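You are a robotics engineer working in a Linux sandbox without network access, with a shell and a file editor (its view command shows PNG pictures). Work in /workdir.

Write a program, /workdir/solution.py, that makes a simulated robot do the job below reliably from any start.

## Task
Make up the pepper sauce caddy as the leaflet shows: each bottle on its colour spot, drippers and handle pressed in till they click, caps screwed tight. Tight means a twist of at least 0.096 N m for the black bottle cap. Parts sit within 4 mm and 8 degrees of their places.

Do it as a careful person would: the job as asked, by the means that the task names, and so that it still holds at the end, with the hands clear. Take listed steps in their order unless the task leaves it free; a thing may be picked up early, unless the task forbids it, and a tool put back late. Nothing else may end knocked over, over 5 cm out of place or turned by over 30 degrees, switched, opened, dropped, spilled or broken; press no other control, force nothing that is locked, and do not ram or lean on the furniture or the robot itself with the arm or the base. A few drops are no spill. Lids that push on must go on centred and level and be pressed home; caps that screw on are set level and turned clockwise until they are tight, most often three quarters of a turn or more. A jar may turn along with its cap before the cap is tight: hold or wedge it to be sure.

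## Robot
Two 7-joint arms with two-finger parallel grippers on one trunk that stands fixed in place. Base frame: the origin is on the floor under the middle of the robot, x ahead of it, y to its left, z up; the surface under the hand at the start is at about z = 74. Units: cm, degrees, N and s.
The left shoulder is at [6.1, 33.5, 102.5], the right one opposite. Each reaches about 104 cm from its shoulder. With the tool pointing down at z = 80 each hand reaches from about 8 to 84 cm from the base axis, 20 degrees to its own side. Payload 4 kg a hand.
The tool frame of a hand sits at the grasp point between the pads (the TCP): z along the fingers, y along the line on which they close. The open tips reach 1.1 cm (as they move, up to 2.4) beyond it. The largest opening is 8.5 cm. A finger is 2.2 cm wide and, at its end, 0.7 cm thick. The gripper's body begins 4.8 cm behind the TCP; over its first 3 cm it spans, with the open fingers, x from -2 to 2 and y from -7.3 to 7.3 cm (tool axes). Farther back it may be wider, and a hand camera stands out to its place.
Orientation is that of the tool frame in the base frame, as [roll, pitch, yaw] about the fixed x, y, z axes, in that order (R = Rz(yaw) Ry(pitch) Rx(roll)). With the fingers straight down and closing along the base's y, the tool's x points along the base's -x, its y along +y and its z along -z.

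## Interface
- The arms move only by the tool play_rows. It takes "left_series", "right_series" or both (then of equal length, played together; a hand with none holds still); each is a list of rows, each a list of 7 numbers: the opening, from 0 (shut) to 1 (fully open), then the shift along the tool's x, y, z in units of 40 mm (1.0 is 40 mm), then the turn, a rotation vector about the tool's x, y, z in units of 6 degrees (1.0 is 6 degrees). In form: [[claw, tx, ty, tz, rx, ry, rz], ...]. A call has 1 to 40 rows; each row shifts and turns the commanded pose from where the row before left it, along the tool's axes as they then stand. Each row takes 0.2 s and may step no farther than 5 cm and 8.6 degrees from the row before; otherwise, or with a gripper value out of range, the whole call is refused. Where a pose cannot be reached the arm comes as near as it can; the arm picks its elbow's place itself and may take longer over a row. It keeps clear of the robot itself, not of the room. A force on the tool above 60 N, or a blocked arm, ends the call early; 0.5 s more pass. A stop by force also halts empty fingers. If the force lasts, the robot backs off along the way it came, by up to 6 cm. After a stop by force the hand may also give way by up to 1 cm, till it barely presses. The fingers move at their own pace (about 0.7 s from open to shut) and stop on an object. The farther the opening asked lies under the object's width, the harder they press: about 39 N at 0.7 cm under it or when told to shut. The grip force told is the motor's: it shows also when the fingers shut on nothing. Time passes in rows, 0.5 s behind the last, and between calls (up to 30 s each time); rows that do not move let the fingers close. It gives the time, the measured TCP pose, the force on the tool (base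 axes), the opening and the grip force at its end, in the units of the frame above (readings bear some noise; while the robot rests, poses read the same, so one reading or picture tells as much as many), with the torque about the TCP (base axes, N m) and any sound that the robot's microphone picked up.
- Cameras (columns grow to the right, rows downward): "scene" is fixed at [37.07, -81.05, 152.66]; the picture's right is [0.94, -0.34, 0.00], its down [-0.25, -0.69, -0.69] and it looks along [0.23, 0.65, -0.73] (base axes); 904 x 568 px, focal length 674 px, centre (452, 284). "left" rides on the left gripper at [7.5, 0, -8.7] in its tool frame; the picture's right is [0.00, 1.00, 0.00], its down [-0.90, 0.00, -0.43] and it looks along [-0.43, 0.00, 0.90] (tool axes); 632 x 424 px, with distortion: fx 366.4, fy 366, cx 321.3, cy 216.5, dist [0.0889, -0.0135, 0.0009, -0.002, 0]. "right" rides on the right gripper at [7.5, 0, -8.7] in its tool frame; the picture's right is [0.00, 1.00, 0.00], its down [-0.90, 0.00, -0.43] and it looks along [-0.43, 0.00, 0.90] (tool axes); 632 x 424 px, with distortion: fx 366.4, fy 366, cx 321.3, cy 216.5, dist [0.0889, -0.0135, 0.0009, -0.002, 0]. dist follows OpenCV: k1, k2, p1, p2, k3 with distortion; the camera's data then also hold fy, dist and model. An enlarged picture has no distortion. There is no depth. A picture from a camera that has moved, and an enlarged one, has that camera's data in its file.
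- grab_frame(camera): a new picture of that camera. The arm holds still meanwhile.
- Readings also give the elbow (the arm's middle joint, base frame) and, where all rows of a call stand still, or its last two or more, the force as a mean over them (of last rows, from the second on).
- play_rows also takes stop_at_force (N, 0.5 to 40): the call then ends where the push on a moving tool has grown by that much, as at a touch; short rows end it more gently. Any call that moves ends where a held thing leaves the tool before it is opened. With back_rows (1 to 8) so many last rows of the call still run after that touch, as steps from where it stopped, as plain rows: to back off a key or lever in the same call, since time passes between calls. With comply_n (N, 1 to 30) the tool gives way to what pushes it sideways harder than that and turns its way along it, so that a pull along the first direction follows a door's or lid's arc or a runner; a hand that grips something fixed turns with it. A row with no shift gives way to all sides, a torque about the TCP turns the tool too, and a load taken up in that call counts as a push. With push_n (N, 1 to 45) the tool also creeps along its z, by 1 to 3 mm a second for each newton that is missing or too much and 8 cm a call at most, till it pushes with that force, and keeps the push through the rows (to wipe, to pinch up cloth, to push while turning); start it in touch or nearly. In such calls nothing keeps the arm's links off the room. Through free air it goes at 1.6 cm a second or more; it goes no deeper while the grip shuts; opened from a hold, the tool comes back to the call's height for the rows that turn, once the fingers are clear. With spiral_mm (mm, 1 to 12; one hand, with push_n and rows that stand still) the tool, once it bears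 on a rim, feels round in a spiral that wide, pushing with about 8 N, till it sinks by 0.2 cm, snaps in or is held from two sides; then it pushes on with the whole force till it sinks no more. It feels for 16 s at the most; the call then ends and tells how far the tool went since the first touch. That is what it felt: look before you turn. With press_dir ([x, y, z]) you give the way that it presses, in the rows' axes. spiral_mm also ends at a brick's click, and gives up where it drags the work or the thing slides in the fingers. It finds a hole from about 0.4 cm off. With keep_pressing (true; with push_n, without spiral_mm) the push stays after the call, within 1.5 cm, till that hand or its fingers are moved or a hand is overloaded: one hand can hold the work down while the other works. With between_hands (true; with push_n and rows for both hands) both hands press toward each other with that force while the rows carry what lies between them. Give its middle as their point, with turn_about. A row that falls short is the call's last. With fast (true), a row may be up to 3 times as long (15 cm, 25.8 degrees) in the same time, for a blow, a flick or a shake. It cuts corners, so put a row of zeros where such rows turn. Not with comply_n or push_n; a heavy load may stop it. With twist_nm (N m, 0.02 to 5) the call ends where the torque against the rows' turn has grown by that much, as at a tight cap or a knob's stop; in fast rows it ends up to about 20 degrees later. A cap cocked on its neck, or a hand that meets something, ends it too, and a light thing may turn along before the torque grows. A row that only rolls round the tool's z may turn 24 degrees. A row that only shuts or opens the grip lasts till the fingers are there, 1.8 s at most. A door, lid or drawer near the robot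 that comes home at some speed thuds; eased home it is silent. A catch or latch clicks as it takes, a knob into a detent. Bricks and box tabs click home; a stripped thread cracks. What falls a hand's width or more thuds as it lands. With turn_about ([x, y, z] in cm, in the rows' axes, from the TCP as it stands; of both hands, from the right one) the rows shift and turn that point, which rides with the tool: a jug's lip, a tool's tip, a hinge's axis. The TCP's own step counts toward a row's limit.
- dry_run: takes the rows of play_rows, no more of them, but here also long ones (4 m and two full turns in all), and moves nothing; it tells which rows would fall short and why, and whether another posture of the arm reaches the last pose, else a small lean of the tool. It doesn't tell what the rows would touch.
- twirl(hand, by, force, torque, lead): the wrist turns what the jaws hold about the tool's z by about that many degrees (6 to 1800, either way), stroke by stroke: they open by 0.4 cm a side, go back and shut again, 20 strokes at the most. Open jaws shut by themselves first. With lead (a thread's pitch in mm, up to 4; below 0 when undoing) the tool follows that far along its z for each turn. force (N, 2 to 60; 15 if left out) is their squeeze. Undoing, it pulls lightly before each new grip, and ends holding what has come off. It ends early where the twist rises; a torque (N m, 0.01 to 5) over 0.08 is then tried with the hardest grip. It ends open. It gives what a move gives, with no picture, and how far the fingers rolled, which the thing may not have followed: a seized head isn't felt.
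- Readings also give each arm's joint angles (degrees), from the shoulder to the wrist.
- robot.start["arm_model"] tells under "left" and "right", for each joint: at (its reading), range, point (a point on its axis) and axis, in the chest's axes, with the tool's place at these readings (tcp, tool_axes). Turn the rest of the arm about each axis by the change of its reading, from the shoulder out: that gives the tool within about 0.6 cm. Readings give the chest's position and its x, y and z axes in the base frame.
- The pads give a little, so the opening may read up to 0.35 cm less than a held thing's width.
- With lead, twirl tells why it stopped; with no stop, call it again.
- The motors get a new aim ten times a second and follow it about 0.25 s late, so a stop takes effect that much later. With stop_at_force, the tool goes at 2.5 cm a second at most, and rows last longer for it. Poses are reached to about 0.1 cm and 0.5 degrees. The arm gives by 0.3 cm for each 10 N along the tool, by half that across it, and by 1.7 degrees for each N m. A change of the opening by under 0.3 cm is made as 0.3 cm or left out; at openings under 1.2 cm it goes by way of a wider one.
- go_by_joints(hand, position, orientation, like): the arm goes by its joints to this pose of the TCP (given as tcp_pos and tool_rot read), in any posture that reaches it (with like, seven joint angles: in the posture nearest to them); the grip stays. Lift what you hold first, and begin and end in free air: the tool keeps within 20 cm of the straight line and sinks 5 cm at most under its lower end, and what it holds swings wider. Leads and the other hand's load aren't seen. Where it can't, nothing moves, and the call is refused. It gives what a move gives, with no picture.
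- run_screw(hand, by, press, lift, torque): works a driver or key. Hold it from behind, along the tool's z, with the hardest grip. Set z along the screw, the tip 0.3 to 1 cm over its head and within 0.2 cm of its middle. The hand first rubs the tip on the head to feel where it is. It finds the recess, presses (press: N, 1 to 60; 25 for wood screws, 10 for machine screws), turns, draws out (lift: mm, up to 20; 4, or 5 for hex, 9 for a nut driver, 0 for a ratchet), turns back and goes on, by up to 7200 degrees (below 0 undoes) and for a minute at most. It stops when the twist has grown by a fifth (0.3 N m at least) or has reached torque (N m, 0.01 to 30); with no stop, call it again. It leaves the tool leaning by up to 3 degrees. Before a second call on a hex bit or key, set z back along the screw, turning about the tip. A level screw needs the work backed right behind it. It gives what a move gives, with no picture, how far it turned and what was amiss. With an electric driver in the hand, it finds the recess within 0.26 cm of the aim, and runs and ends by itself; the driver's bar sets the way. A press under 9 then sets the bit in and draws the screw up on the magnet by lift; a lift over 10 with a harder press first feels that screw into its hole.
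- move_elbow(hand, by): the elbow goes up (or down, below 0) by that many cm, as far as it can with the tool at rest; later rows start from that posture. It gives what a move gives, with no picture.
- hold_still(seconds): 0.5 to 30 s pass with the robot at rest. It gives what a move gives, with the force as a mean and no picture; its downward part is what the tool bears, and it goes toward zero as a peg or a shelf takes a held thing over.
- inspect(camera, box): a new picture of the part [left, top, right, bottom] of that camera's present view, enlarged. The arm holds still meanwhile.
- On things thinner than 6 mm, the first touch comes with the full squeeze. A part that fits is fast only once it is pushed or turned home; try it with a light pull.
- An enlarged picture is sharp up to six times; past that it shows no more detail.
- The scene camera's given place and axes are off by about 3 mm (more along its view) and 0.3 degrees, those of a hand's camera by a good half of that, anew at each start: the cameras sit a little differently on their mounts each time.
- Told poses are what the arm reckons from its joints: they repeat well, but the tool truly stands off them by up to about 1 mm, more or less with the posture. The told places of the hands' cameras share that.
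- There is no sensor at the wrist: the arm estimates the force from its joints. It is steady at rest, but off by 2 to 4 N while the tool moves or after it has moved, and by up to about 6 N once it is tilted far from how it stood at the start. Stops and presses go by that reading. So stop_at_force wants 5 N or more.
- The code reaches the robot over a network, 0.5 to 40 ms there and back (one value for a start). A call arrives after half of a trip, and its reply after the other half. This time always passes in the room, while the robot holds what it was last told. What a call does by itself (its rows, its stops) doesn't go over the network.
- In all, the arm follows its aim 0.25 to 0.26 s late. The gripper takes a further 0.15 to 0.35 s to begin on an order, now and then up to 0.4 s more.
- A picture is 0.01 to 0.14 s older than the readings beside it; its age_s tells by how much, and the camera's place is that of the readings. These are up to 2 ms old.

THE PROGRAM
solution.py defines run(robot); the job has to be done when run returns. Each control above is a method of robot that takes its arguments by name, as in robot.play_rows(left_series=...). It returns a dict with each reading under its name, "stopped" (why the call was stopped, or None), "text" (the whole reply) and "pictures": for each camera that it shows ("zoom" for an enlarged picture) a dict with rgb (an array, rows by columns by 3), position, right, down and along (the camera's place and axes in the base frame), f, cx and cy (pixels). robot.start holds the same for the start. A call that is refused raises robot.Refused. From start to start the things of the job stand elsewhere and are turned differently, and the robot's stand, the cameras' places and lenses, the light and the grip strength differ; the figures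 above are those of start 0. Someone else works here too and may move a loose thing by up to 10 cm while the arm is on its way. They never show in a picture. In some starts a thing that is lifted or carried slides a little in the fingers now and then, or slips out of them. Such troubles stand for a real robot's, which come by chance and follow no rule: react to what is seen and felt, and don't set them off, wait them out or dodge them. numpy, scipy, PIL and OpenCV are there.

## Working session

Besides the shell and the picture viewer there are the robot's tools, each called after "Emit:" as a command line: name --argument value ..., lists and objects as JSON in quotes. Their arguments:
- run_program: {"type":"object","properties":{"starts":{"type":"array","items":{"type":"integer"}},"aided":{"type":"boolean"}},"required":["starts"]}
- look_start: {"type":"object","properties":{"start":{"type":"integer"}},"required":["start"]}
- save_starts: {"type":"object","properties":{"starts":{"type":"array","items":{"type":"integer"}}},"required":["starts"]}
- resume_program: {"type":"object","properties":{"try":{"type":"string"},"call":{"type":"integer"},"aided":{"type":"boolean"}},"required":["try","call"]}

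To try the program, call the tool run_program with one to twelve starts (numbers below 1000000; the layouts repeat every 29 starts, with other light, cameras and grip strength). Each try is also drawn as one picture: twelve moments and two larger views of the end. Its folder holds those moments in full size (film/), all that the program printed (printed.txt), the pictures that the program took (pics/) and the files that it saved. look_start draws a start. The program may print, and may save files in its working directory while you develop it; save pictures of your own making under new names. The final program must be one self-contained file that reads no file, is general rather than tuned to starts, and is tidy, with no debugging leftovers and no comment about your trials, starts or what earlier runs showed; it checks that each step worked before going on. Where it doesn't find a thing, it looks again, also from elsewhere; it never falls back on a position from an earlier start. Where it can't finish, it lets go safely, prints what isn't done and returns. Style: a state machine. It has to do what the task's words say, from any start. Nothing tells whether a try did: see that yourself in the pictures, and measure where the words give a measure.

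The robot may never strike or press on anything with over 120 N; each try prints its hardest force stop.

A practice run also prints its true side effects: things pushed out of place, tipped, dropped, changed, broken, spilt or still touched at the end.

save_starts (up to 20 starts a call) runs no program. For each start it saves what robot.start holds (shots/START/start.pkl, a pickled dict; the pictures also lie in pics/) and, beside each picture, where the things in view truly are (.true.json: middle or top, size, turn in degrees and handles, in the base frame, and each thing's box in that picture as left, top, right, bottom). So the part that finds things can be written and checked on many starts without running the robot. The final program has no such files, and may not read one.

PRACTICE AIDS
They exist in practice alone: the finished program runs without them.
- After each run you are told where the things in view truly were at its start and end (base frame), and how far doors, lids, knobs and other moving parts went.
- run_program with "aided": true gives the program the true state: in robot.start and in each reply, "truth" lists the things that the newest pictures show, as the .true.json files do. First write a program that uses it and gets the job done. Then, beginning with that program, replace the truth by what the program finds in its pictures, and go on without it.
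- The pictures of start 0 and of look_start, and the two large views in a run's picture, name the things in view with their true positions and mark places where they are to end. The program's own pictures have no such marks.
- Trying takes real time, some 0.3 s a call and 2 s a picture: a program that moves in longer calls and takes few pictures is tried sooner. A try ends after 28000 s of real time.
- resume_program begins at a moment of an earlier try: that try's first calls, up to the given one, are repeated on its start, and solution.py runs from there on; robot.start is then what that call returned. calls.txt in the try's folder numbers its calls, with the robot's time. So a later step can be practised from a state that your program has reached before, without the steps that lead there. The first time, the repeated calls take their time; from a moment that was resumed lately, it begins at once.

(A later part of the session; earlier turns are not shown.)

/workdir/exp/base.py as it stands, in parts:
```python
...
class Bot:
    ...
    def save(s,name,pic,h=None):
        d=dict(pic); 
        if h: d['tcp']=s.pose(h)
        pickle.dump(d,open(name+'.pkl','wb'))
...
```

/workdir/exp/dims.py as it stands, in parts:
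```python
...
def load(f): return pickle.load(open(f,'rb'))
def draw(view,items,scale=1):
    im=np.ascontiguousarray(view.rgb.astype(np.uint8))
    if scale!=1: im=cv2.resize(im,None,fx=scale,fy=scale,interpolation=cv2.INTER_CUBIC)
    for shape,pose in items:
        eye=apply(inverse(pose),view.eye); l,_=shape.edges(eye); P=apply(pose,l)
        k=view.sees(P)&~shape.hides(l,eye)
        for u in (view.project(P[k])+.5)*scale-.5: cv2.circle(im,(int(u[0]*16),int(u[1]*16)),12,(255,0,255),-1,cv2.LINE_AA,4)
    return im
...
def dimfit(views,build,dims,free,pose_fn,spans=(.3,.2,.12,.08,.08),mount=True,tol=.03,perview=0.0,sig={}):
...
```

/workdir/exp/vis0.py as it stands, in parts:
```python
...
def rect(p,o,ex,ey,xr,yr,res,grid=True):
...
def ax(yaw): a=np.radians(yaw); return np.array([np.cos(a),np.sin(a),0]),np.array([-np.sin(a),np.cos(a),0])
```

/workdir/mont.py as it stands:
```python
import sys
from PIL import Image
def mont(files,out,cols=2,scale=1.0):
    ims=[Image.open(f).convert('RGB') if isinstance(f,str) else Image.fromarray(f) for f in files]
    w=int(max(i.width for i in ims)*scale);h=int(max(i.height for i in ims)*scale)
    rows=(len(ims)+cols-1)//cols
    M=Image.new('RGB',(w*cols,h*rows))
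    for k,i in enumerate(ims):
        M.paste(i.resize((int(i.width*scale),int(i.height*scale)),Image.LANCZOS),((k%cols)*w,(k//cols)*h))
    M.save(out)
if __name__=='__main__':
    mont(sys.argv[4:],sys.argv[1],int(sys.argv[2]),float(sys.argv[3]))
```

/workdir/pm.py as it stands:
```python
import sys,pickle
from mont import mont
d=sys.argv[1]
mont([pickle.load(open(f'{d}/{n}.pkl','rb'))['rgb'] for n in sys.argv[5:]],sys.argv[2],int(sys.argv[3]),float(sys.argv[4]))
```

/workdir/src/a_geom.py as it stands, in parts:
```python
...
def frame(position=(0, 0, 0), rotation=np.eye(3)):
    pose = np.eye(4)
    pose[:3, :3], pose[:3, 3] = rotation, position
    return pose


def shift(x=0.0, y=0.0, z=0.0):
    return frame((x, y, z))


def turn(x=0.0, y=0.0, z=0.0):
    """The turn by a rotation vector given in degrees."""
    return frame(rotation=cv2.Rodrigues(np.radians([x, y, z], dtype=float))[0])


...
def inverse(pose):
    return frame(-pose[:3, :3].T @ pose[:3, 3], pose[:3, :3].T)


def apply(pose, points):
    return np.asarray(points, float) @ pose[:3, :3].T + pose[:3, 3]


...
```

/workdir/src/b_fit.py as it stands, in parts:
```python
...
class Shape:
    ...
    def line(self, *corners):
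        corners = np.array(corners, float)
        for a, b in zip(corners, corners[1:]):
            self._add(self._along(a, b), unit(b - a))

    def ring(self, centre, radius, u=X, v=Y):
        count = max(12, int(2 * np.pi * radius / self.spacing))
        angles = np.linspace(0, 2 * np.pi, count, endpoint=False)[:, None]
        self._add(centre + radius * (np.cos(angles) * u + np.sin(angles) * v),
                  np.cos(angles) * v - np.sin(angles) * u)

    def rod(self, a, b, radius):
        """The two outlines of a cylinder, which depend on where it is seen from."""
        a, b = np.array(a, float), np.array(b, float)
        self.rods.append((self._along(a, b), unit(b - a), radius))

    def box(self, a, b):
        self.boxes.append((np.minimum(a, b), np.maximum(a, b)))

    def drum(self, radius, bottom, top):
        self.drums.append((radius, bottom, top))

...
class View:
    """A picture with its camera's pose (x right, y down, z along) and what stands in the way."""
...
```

View /workdir/tmp/a.png

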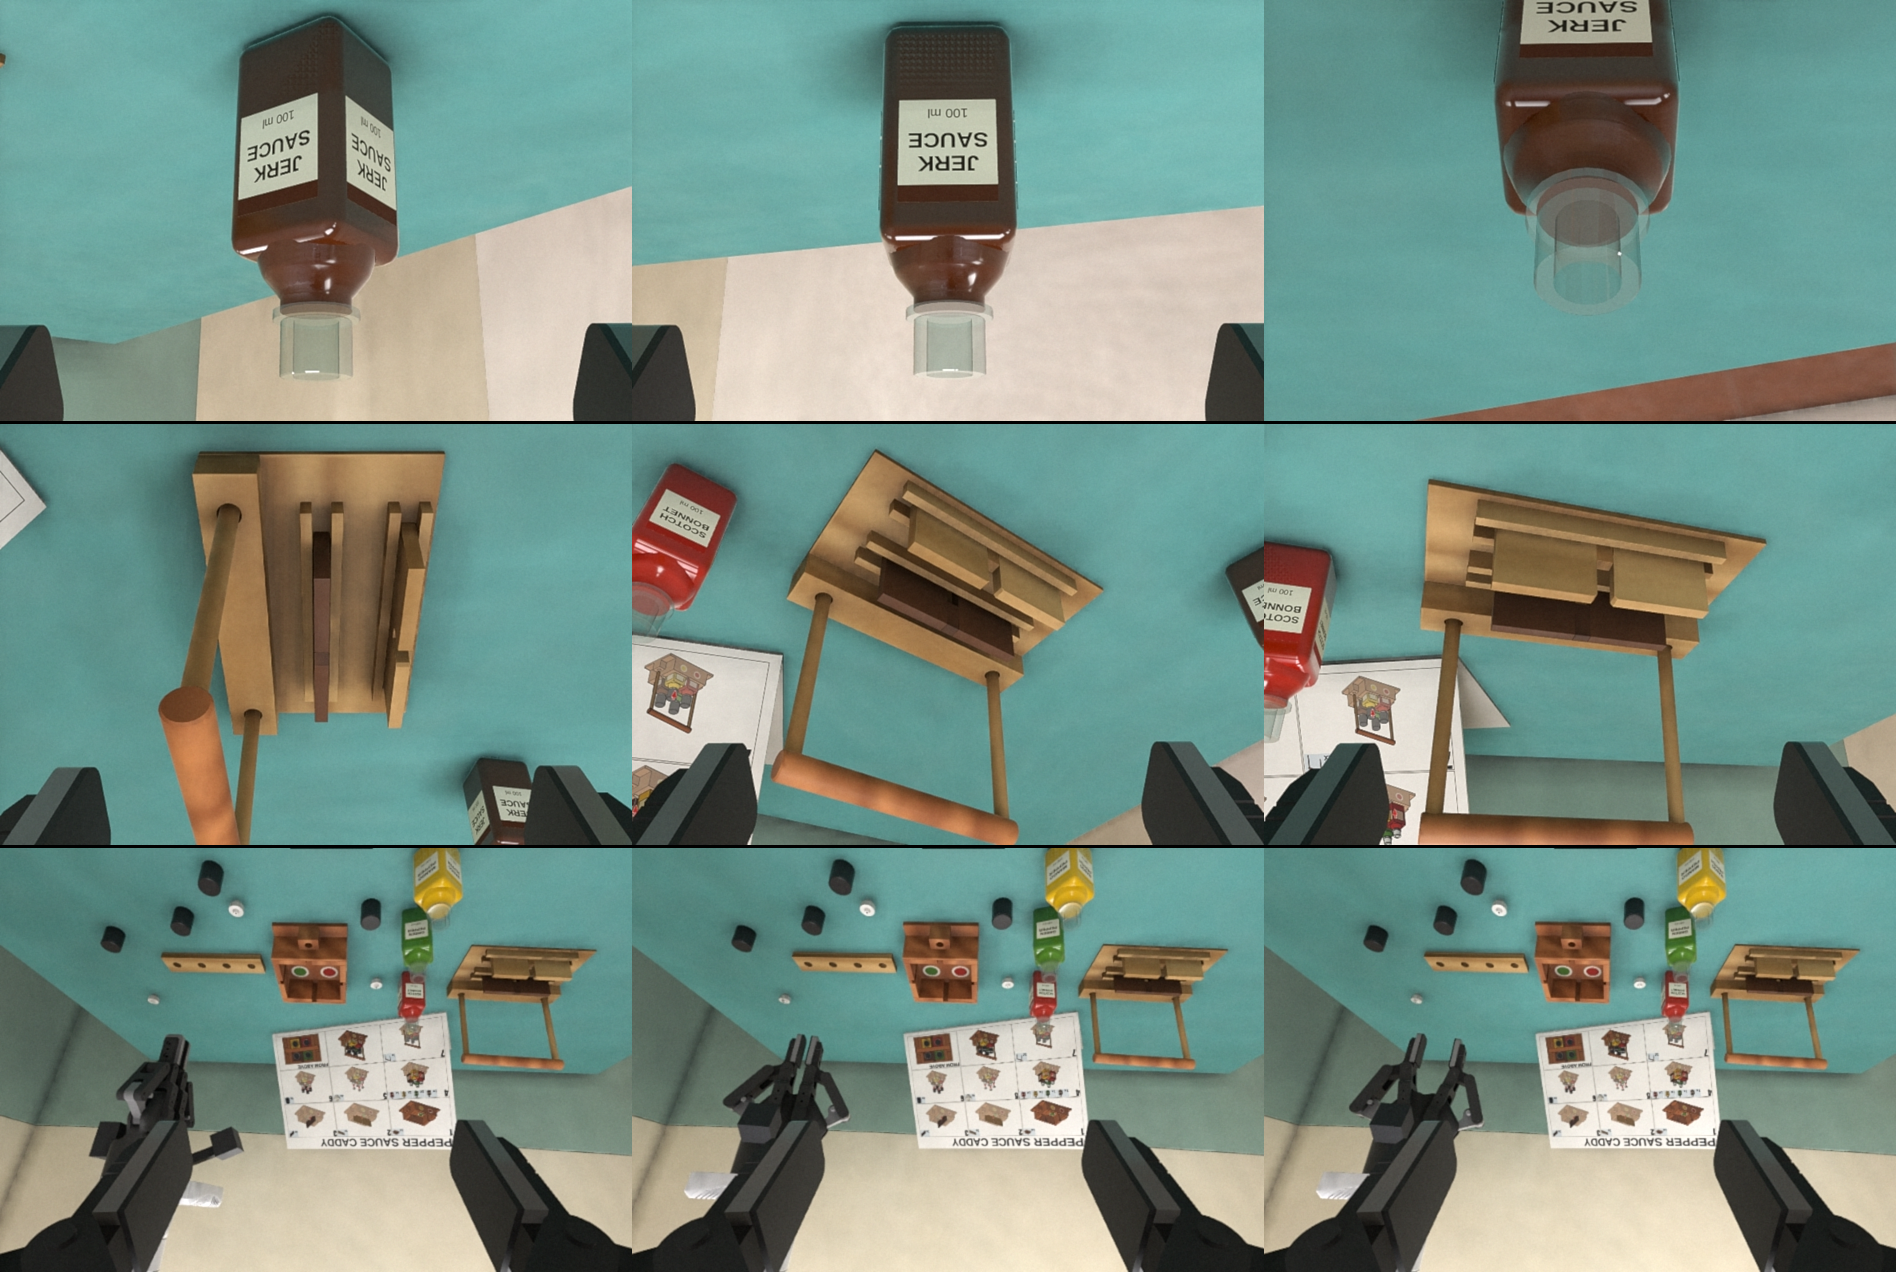

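```bash
cd /workdir; d=runs/004_start2; python3 pm.py $d tmp/a.png 3 1 fl0 fr0 fr1 fr2 d1z d2z k1z k2z b4z; cat > tmp/m3.py <<'E'
import sys; sys.path[:0]=['.','tmp']
from m2 import *
D='runs/004_start2/'
d=dict(H=5.2,F=.8,F2=.81,I=4.96,J=4.96,g=.465,OX=6.41,OY=5.95,B=8.6,S=3.4,SW=1.6,SB=8.6,GX=6.01,GY=5.46,C=2.705,R1=1.61,R2=1.18,R3=1.27,R4=.88,SZ=3.1,SO=.04,P=7.41,RP=.57,Z0=0.1,x=64.3,y=-8.7,z=74,yaw=179)
pf=lambda d,j: shift(d['x'],d['y'],d['z'])@turn(z=d['yaw'])
for names in (('c3z','c4z','c5z'),('c1z','c2z')):
    views=[View(load(D+n+'.pkl')) for n in names]
    e,sh=dimfit(views,caddy,d,['x','y','z','yaw'],pf,spans=(.6,.4,.3,.2),perview=.04)
    print(pickle.dump(e,open('tmp/'+names[0]+'_fit.pkl','wb')))
    e,sh=dimfit(views,caddy,e,[k for k in d if k!='H' and not k[0]=='m'],pf,perview=.03)
E
python3 tmp/m3.py
```

```text
n 2482 med 0.009 x=64.296(0.041) y=-8.664(0.039) z=73.971(0.245) yaw=178.891(0.213) m0=-0.023(0.063) m1=-0.003(0.117) m2=-0.003(0.216) m3=0.294(0.028) m4=-0.122(0.102) m5=-0.028(0.190)
None
n 2507 med 0.0052 F=0.890(0.024) F2=0.888(0.023) I=4.932(0.024) J=4.927(0.024) g=0.466(0.004) OX=6.370(0.030) OY=5.911(0.028) B=8.527(0.042) S=3.426(0.012) SW=1.575(0.010) SB=8.550(0.041) GX=5.967(0.030) GY=5.418(0.027) C=2.685(0.013) R1=1.605(0.008) R2=1.166(0.006) R3=1.275(0.014) R4=0.842(0.015) SZ=2.994(0.036) SO=0.020(0.006) P=7.368(0.036) RP=0.563(0.004) Z0=0.204(0.047) x=64.275(0.034) y=-8.671(0.028) z=74.148(0.260) yaw=178.898(0.190) m0=-0.038(0.054) m1=-0.005(0.126) m2=0.011(0.220) m3=0.089(0.039) m4=-0.123(0.090) m5=-0.034(0.170)
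n 1305 med 0.0088 x=64.341(0.250) y=-8.733(0.251) z=73.927(0.245) yaw=178.930(0.180) m0=0.007(0.243) m1=-0.000(0.243) m2=-0.006(0.243) m3=-0.116(0.030) m4=0.009(0.102) m5=0.016(0.151)
None
n 1351 med 0.0036 F=0.866(0.015) F2=0.849(0.013) I=4.952(0.016) J=4.960(0.014) g=0.466(0.005) OX=6.402(0.020) OY=5.952(0.016) B=8.646(0.027) S=3.397(0.012) SW=1.583(0.008) SB=8.602(0.027) GX=6.000(0.023) GY=5.448(0.019) C=2.702(0.008) R1=1.617(0.005) R2=1.170(0.004) R3=3.032(0.189) R4=3.019(0.188) SZ=1.360(0.165) SO=0.065(0.021) P=7.399(0.023) RP=0.567(0.004) Z0=0.100(1.000) x=64.398(0.261) y=-8.745(0.248) z=73.949(0.251) yaw=178.987(0.163) m0=0.001(0.243) m1=-0.003(0.243) m2=0.002(0.242) m3=-0.203(0.074) m4=0.009(0.092) m5=-0.043(0.137)
```

View /workdir/tmp/a.png

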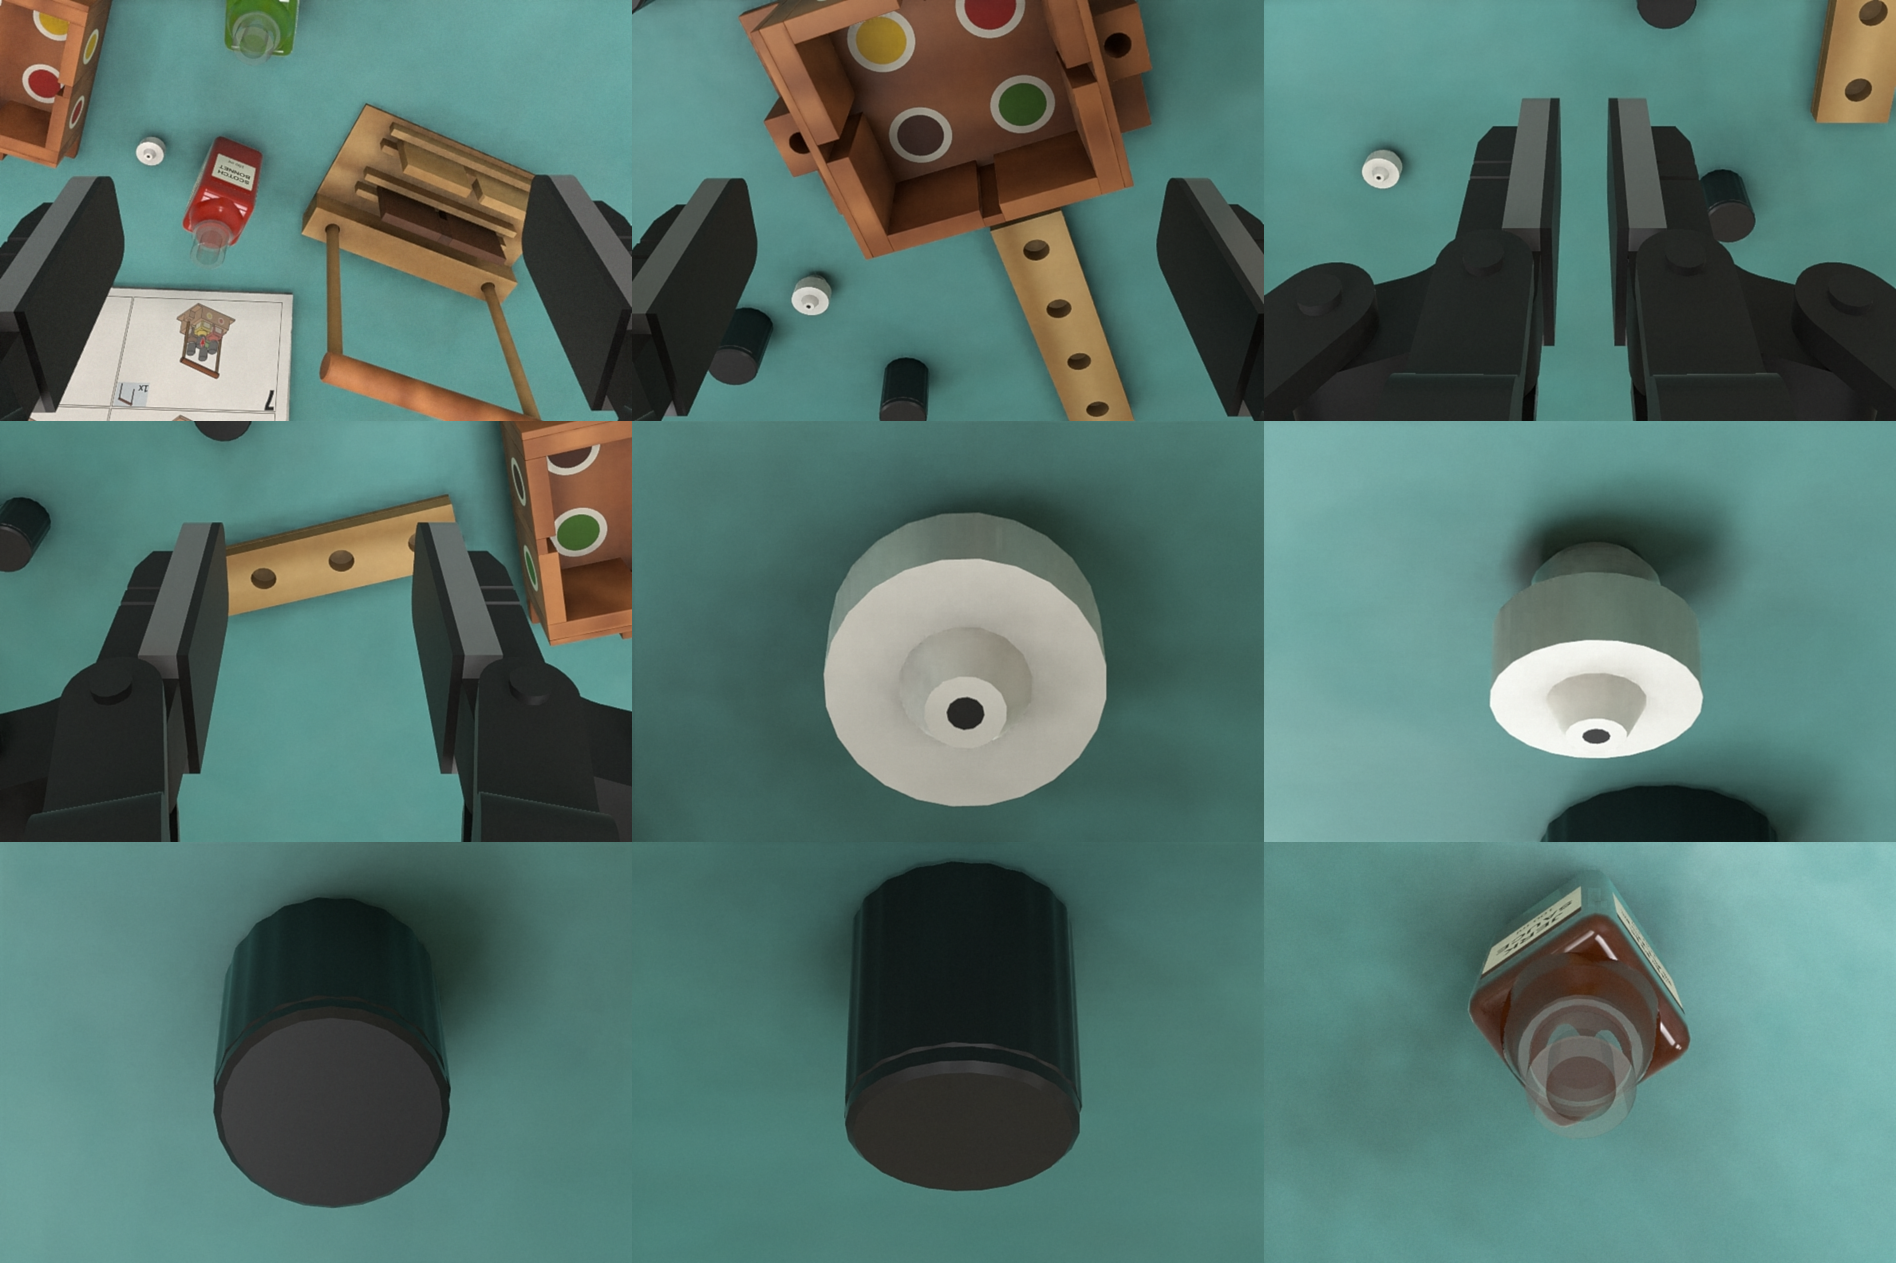

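```bash
cd /workdir; cat > tmp/m4.py <<'E'
import sys; sys.path[:0]=['.','tmp']
from m2 import *
D='runs/004_start2/'
# ---- fingers
def tool_of(p): return frame(*p['tcp'])
def fingers(d,cls=Shape,w=8.51):
    s=cls(0.15)
    for b in (-1,1):
        m=np.array([1,b,1]); y=w/2+d['y0']; T=d['T']; x=d['x']
        s.line(m*(x,y+d['t2'],T-d['L']),m*(x,y+d['t2'],T-d['c']))
        s.line(m*(x,y+d['t1'],T-d['L']),m*(x,y+d['t1'],T-d['c']))
        s.line(m*(x,y+d['t1'],T-d['L']),m*(x,y+d['t2'],T-d['L']))
        s.line(m*(d['xt'],y+.1,T),m*(d['xt'],y+.65,T))
        s.line(m*(-d['xf'],y,T-.6),m*(-d['xf'],y,T-3.2))
        s.line(m*(.7,y,T),m*(-.7,y,T))
    return s
d=dict(y0=0,T=1.1,x=1.1,t1=.125,t2=.75,L=3.75,c=.3,xt=1.1,xf=1.1)
ims=[]
for n in ('fl0','fr0'):
    p=load(D+n+'.pkl'); v=View(p); T=tool_of(p); print(np.round(inverse(T)@v.told,3)[:3,3])
    e,sh=dimfit([v],fingers,d,['t1','t2','L','xt','xf','y0'],lambda d,j:T,spans=(.4,.3,.2,.1),sig={k:.1 for k in d})
    ims.append(draw(v,[(sh,T)],1.5))
# ---- dripper, cap
def dripper(d,cls=Shape):
    s=cls(.15); s.ring((0,0,d['z2']),d['r']); s.ring((0,0,d['z1']),d['r']); s.rod((0,0,d['z1']),(0,0,d['z2']),d['r']); s.drum(d['r'],d['z1'],d['z2'])
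    s.ring((0,0,2.0),d['rh']); s.ring((0,0,2.0),d['rt']); s.ring((0,0,d['z2']),d['rn']); s.drum(.3,0,2); s.ring((0,0,d['z0']),d['rp']);s.rod((0,0,d['z0']),(0,0,d['z1']),d['rp']); s.drum(d['rp'],d['z0'],d['z1'])
    return s
pf=lambda d,j: shift(d['x'],d['y'],d['z'])@turn(z=d.get('yaw',0))
M=load('tmp/c3z_fit.pkl'); M={k:M[k] for k in M if k[0]=='m'}
d=dict(x=51.9,y=-18.8,z=74,z0=.1,z1=.7,z2=1.5,r=1.05,rh=.13,rt=.3,rn=.5,rp=.65,**M)
views=[View(load(D+n+'.pkl')) for n in ('d1z','d2z')]
e,sh=dimfit(views,dripper,d,['x','y','z'],pf,spans=(.4,.3,.2),mount=False,perview=.05)
e,sh=dimfit(views,dripper,e,[k for k in d if k[0]!='m'],pf,spans=(.3,.2,.1,.06),mount=False,perview=.03,sig=dict(z=.05))
ims+=[draw(v,[(sh,pf(e,0))],1.5) for v in views]
def cap(d,cls=Shape):
    s=cls(.2); s.ring((0,0,d['H']),d['rt']); s.ring((0,0,d['z1']),d['r1']); s.ring((0,0,0),d['r']); s.rod((0,0,0),(0,0,2.8),d['r2']); s.drum(d['r']-.03,0,d['z1']-.05)
    return s
d=dict(x=58.3,y=-41.5,z=74,H=3.2,rt=1.4,z1=3.1,r1=1.47,r=1.5,r2=1.5,**M)
views=[View(load(D+n+'.pkl')) for n in ('k1z','k2z')]
e,sh=dimfit(views,cap,d,['x','y','z'],pf,spans=(.4,.3,.2),mount=False,perview=.05)
e,sh=dimfit(views,cap,e,[k for k in d if k[0]!='m'],pf,spans=(.2,.1,.06),mount=False,perview=.03,sig=dict(z=.05))
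ims+=[draw(v,[(sh,pf(e,0))],1.5) for v in views]
mont(ims,'tmp/a.png',2,.85)
E
python3 tmp/m4.py; cat > tmp/m5.py <<'E'
import sys; sys.path[:0]=['exp','.']
from vis0 import *; from mont import mont
D='runs/004_start2/'
Z=np.array([0,0,1.])
ex,ey=ax(-106+90); p=load(D+'b2z.pkl'); o=np.array([55.7,44.5,74])
a=rect(p,o,ex,Z,(-3,3),(-.5,12),50); b=rect(p,o-2.1*ey,ex,Z,(-3,3),(-.5,12),50)
ex,ey=ax(-96); o=np.array([67.8,26.2,74]); p=load(D+'r4z.pkl')
c=rect(p,o+4.5*ey,ex,Z,(-10,10),(-.5,17),36)
e=rect(p,o-4.9*ey,ex,Z,(-7,7),(-.5,6),60)
p=load(D+'r1z.pkl'); f=rect(p,o+6.5*ex,ey,Z,(-8,8),(-1,6),50)
p=load(D+'r2z.pkl'); g=rect(p,o+.4*Z,ex,ey,(-10,10),(-8,8),40)
from PIL import Image
M=Image.new('RGB',(1700,1290))
for im,xy in ((a,(0,0)),(b,(300,0)),(c,(620,0)),(e,(0,640)),(f[:250],(0,1035)),(g,(860,640))): M.paste(Image.fromarray(im),xy)
M.paste(Image.fromarray(f[100:]),(0,1035))
M.save('tmp/b.png')
E
python3 tmp/m5.py
```

```text
[ 7.507 -0.061 -8.683]
n 149 med 0.0013 t1=0.150(0.054) t2=0.667(0.064) L=3.741(0.075) xt=0.869(0.079) xf=1.076(0.073) y0=0.017(0.063) m0=0.051(0.043) m1=0.009(0.088) m2=-0.018(0.186) m3=0.061(0.228) m4=-0.060(0.173) m5=0.085(0.122)
[ 7.478  0.092 -8.716]
n 147 med 0.0014 t1=0.159(0.055) t2=0.675(0.065) L=3.735(0.075) xt=0.877(0.080) xf=1.086(0.072) y0=0.029(0.067) m0=-0.108(0.045) m1=-0.019(0.101) m2=0.007(0.196) m3=0.181(0.367) m4=-0.087(0.186) m5=-0.006(0.118)
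n 362 med 0.0124 x=51.912(0.080) y=-18.824(0.051) z=74.052(0.079)
n 372 med 0.0022 x=51.886(0.032) y=-18.837(0.036) z=73.966(0.042) z0=0.113(0.034) z1=0.777(0.014) z2=1.588(0.008) r=1.058(0.005) rh=0.127(0.004) rt=0.306(0.006) rn=0.499(0.007) rp=0.648(0.024)
n 245 med 0.0081 x=58.236(0.058) y=-41.501(0.052) z=73.724(0.084)
n 251 med 0.0041 x=58.273(0.051) y=-41.494(0.032) z=73.741(0.067) H=3.227(0.025) rt=1.371(0.008) z1=3.118(0.025) r1=1.467(0.008) r=1.490(0.014) r2=1.497(0.008)
```

View /workdir/tmp/a.png

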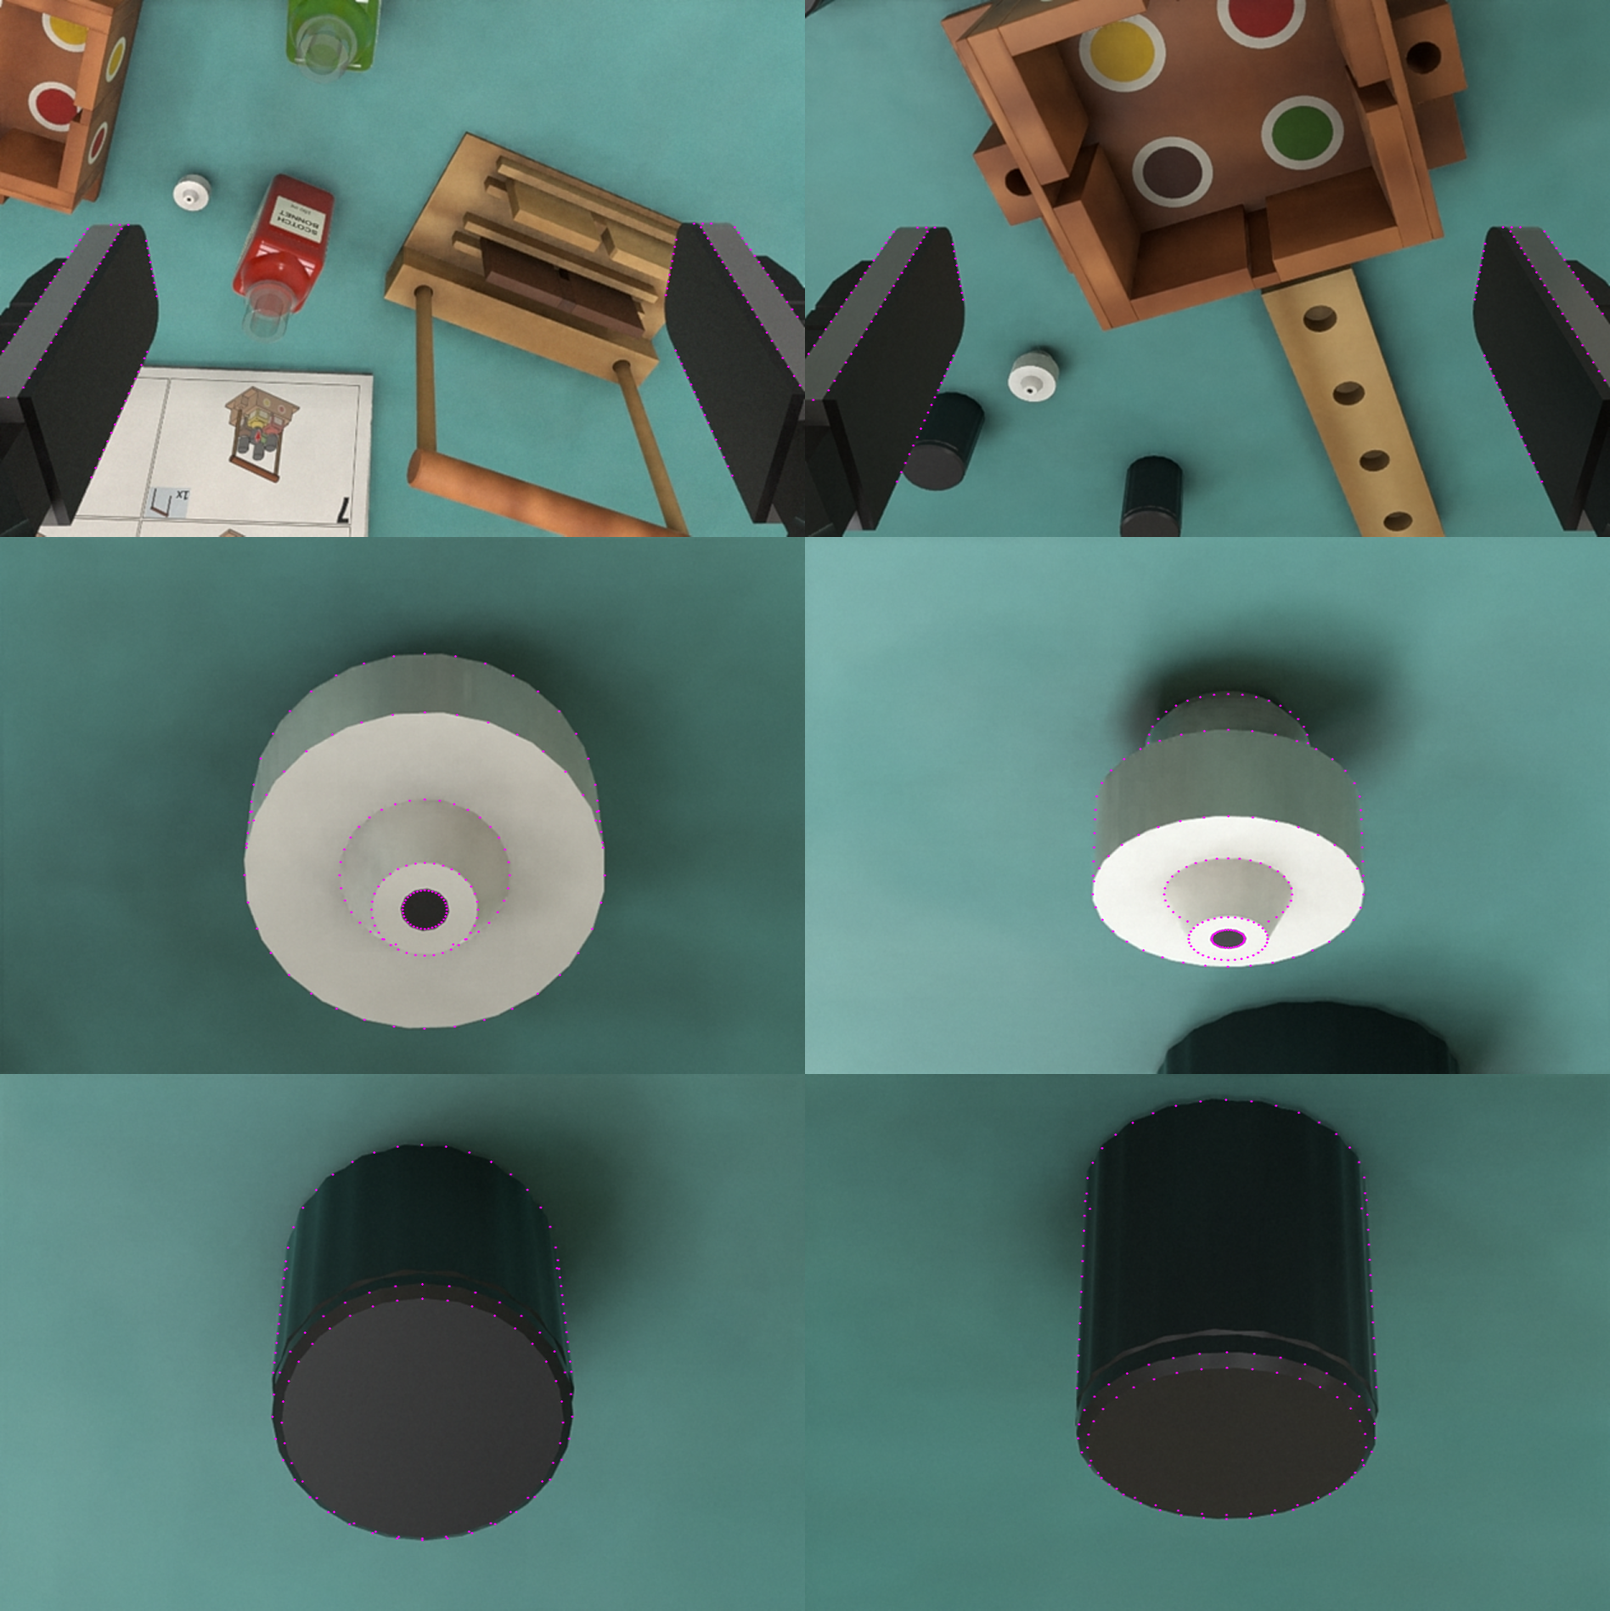

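View /workdir/tmp/b.png

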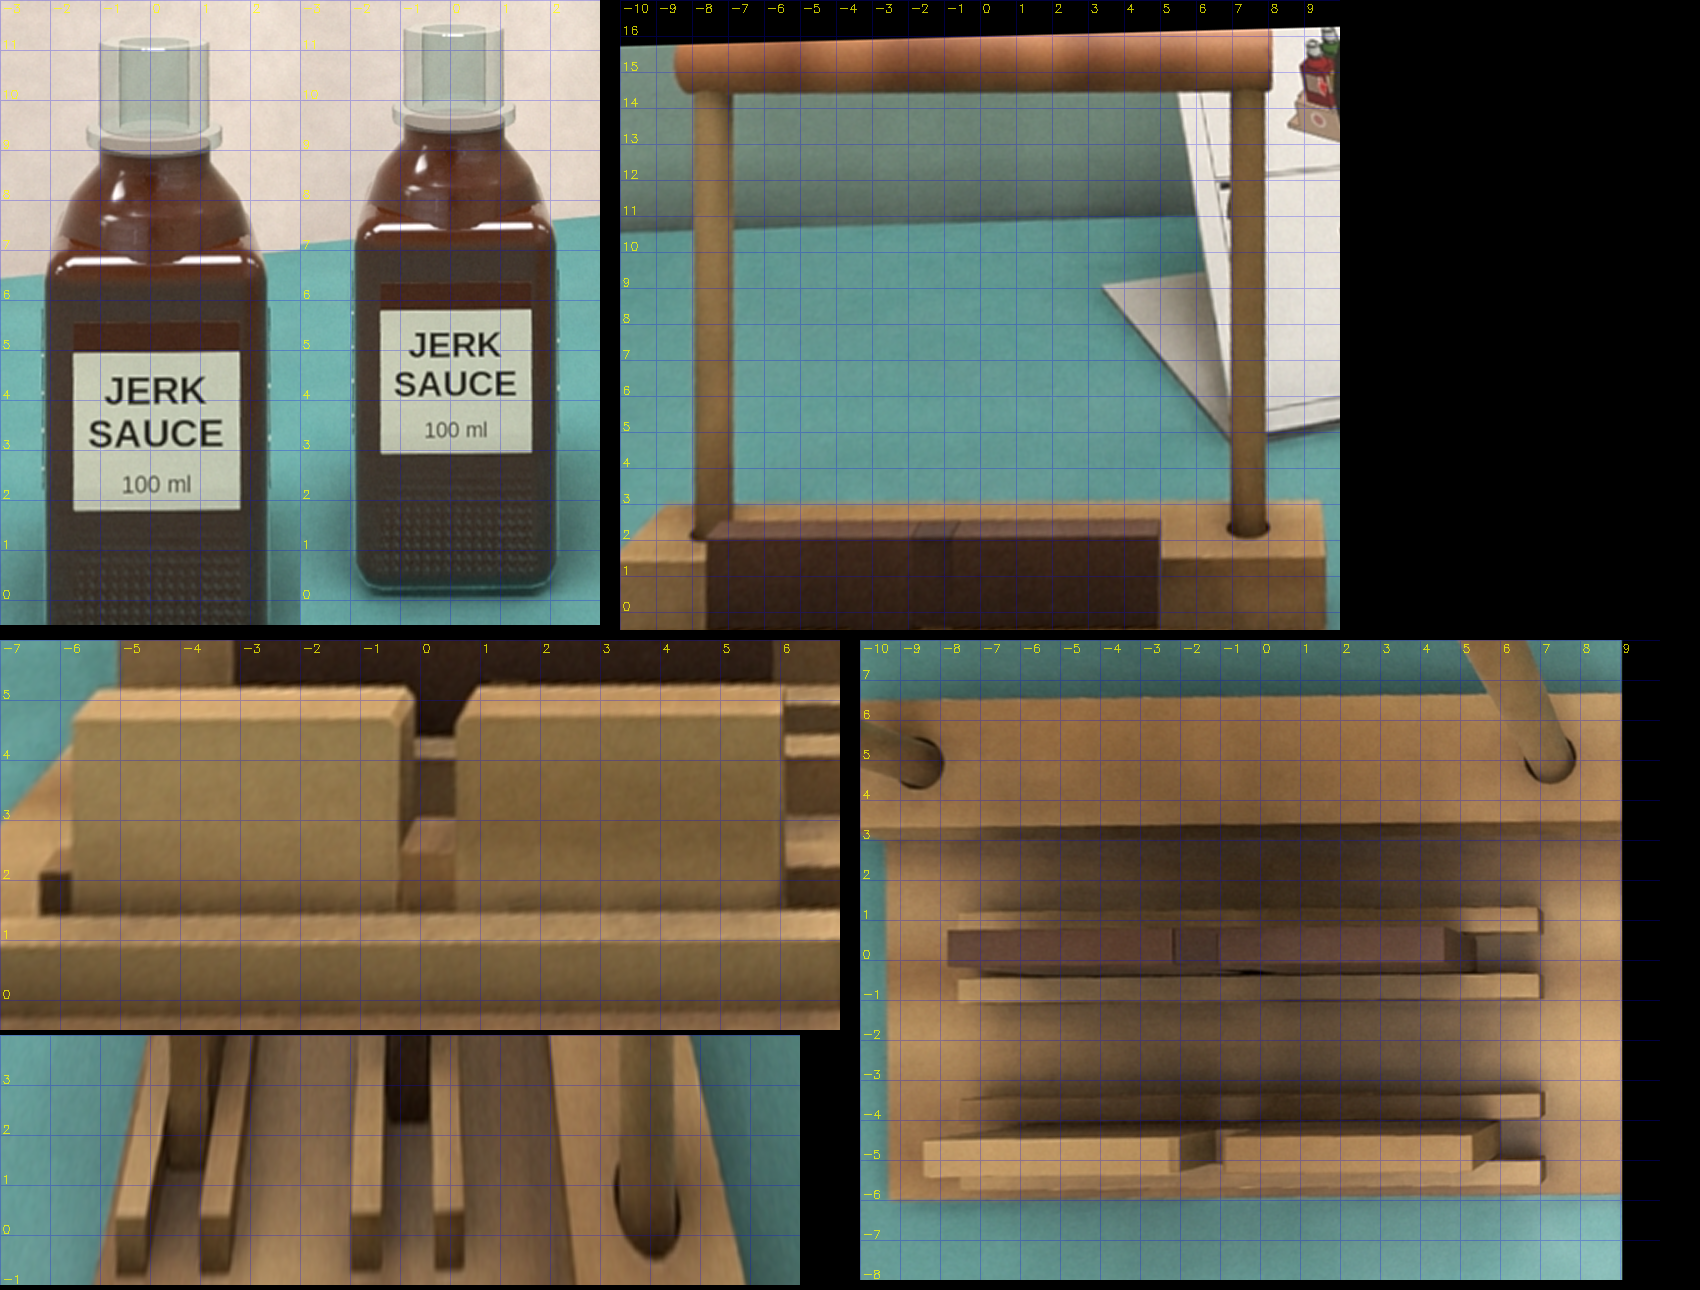

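```bash
cd /workdir; cat > tmp/m6.py <<'E'
import sys; sys.path[:0]=['.','tmp']
from m2 import *
D='runs/004_start2/'
def top(s,x,y0,y1,z,z0=None):
    s.line((-x,y0,z),(x,y0,z),(x,y1,z),(-x,y1,z),(-x,y0,z))
    s.box((-x,y0,0 if z0 is None else z0),(x,y1,z))
def rack(d,cls=Shape):
    s=cls(.5)
    top(s,d['BX'],d['Y0'],d['Y1'],d['F']); top(s,d['BX'],d['K0'],d['Y1'],d['KH'])
    for c in (-d['P'],0):
        for a in (-1,1): top(s,d['RX'],c+a*d['g0'],c+a*d['g1'],d['RH'])
    for a in (-1,1):
        s.ring((a*d['HP'],d['P'],d['KH']),d['HR'])
        s.rod((a*d['HP']+d['hx'],d['P']+d['hy0'],3),(a*d['HP']+d['hx'],d['P']+d['hy'],14.3),d['PR'])
        s.ring((a*d['BL']+d['hx'],d['P']+d['hy'],d['BZ']),d['BR'],Y,Z)
        s.box((a*d['HP']-.35,d['P']-.35,0),(a*d['HP']+.35,d['P']+.35,15))
        lx=d['lx'];y=-d['P']+d['ly'];t=d['t']
        s.line((a*d['SL']+lx,y-t,d['DH']),(a*d['LL']+lx,y-t,d['DH']),(a*d['LL']+lx,y+t,d['DH']),(a*d['SL']+lx,y+t,d['DH']),(a*d['SL']+lx,y-t,d['DH']))
        for b in (-1,1):
            s.line((a*d['LL']+lx,y+b*t,d['DH']),(a*d['LL']+lx,y+b*t,1.4)); s.line((a*d['SW']+lx,y+b*t,4.5),(a*d['SW']+lx,y+b*t,2.6))
            s.line((a*d['SS']+d['sx'],d['sy']+b*t,d['DH']),(a*d['SS']+d['sx'],d['sy']+b*t,1.4))
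        s.box((a*d['SL']+lx,y-t,0),(a*d['LL']+lx,y+t,d['DH']))
    x=d['SS'];sx=d['sx'];sy=d['sy'];z=d['DH']
    s.line((sx-x,sy-t,z),(sx+x,sy-t,z),(sx+x,sy+t,z),(sx-x,sy+t,z),(sx-x,sy-t,z)); s.box((sx-x,sy-t,0),(sx+x,sy+t,z))
    s.rod((-d['BL'],d['P']+d['hy'],d['BZ']),(d['BL'],d['P']+d['hy'],d['BZ']),d['BR']); s.box((-8.1,d['P']-.6,14.8),(8.1,d['P']+.6,16))
    return s
pf=lambda d,j: shift(d['x'],d['y'],d['z'])@turn(z=d.get('yaw',0))
d=dict(x=67.8,y=26.2,z=74,yaw=-96,BX=9.2,Y0=-6,Y1=6,F=.4,K0=3,KH=2.4,P=4.5,RX=6.9,g0=.55,g1=1.1,RH=1.4,HP=7.4,HR=.6,PR=.5,hx=0,hy=0,hy0=0,BL=8.1,BZ=15.4,BR=.9,lx=0,ly=0,t=.4,SL=.6,SW=.46,LL=5.9,DH=4.8,SS=5.35,sx=0,sy=0,m0=.05,m1=0,m2=0,m3=0,m4=0,m5=0)
views=[View(load(D+n+'.pkl')) for n in ('r1z','r2z','r3z','r4z')]
e,sh=dimfit(views,rack,d,['x','y','z','yaw','BX','RX','KH','Y0','Y1','K0'],pf,spans=(.8,.5,.3,.2),perview=.05)
e,sh=dimfit(views,rack,e,[k for k in d if k[0]!='m' and k!='DH'],pf,spans=(.4,.3,.2,.1,.08),perview=.03,sig=dict(z=.05))
ims=[draw(v,[(sh,pf(e,0))],1.2) for v in views]
M={k:e[k] for k in e if k[0]=='m'}
def bottle(d,cls=Shape):
    s=cls(.3)
    for k in range(4):
        R=turn(z=90*k); W=d['W'];l=d['l']
        s.line(*apply(R,[(W,-l,d['z0']),(W,l,d['z0']),(W,l,d['z1']),(W,-l,d['z1']),(W,-l,d['z0'])]))
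        c=apply(R,[(d['c'],d['c'],1),(d['c'],d['c'],7)]); s.rod(c[0],c[1],d['cr'])
        s.line(*apply(R,[(d['b'],-1.5,.15),(d['b'],1.5,.15)]))
    s.box((-2.1,-1.7,0),(2.1,1.7,7.2)); s.box((-1.7,-2.1,0),(1.7,2.1,7.2))
    s.rod((0,0,9.6),(0,0,11.1),d['rn']); s.ring((0,0,d['H']),d['rn']); s.ring((0,0,d['H']),d['ri']); s.rod((0,0,9.6),(0,0,11.1),d['ri'])
    s.ring((0,0,d['zc']),d['rc']); s.drum(1.6,0,8.3)
    return s
d=dict(x=55.7,y=44.5,z=74,yaw=-106,W=2.12,l=1.5,z0=2.85,z1=5.7,c=1.6,cr=.5,b=2.0,rn=1.1,ri=.7,H=11.2,zc=9.4,rc=1.35,**M)
views=[View(load(D+n+'.pkl')) for n in ('b1z','b2z','b3z','b4z')]
e,sh=dimfit(views,bottle,d,['x','y','z','yaw'],pf,spans=(.4,.3,.2),mount=False,perview=.05,sig=dict(z=.05))
e,sh=dimfit(views,bottle,e,[k for k in d if k[0]!='m' and k!='H'],pf,spans=(.3,.2,.1,.06),mount=False,perview=.03,sig=dict(z=.05))
ims+=[draw(v,[(sh,pf(e,0))],1.2) for v in views]
mont(ims,'tmp/a.png',3,.8)
E
python3 tmp/m6.py
```

```text
n 2468 med 0.0171 x=67.871(0.066) y=26.155(0.063) z=73.931(0.142) yaw=-95.651(0.063) BX=9.498(0.005) RX=6.963(0.012) KH=2.399(0.008) Y0=-6.003(0.005) Y1=5.993(0.006) K0=2.991(0.006) m0=-0.010(0.074) m1=-0.040(0.108) m2=0.094(0.107) m3=-0.140(0.028) m4=0.007(0.046) m5=0.180(0.042)
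n 2517 med 0.0093 x=67.892(0.036) y=26.148(0.033) z=73.929(0.044) yaw=-95.669(0.067) BX=9.524(0.043) Y0=-6.004(0.028) Y1=6.010(0.028) F=0.356(0.021) K0=2.998(0.015) KH=2.386(0.014) P=4.508(0.021) RX=7.013(0.033) g0=0.502(0.005) g1=1.099(0.006) RH=1.567(0.016) HP=7.415(0.034) HR=0.592(0.005) PR=0.481(0.003) hx=0.021(0.006) hy=-0.035(0.011) hy0=-0.011(0.009) BL=8.079(0.037) BZ=15.456(0.048) BR=0.890(0.005) lx=0.013(0.009) ly=-0.000(0.005) t=0.409(0.004) SL=0.597(0.021) SW=0.464(0.015) LL=5.896(0.028) SS=5.323(0.026) sx=0.035(0.011) sy=-0.028(0.007) m0=0.025(0.049) m1=-0.027(0.045) m2=0.027(0.146) m3=-0.117(0.031) m4=-0.080(0.060) m5=0.141(0.043)
n 892 med 0.0145 x=55.824(0.051) y=44.766(0.067) z=73.857(0.048) yaw=-105.959(0.159)
n 775 med 0.0054 x=55.767(0.021) y=44.496(0.030) z=73.943(0.026) yaw=-105.502(0.129) W=2.114(0.006) l=1.523(0.005) z0=2.968(0.016) z1=5.863(0.012) c=1.683(0.614) cr=0.297(0.866) b=2.000(1.000) rn=1.103(0.004) ri=0.697(0.004) zc=9.498(0.008) rc=1.346(0.006)
```

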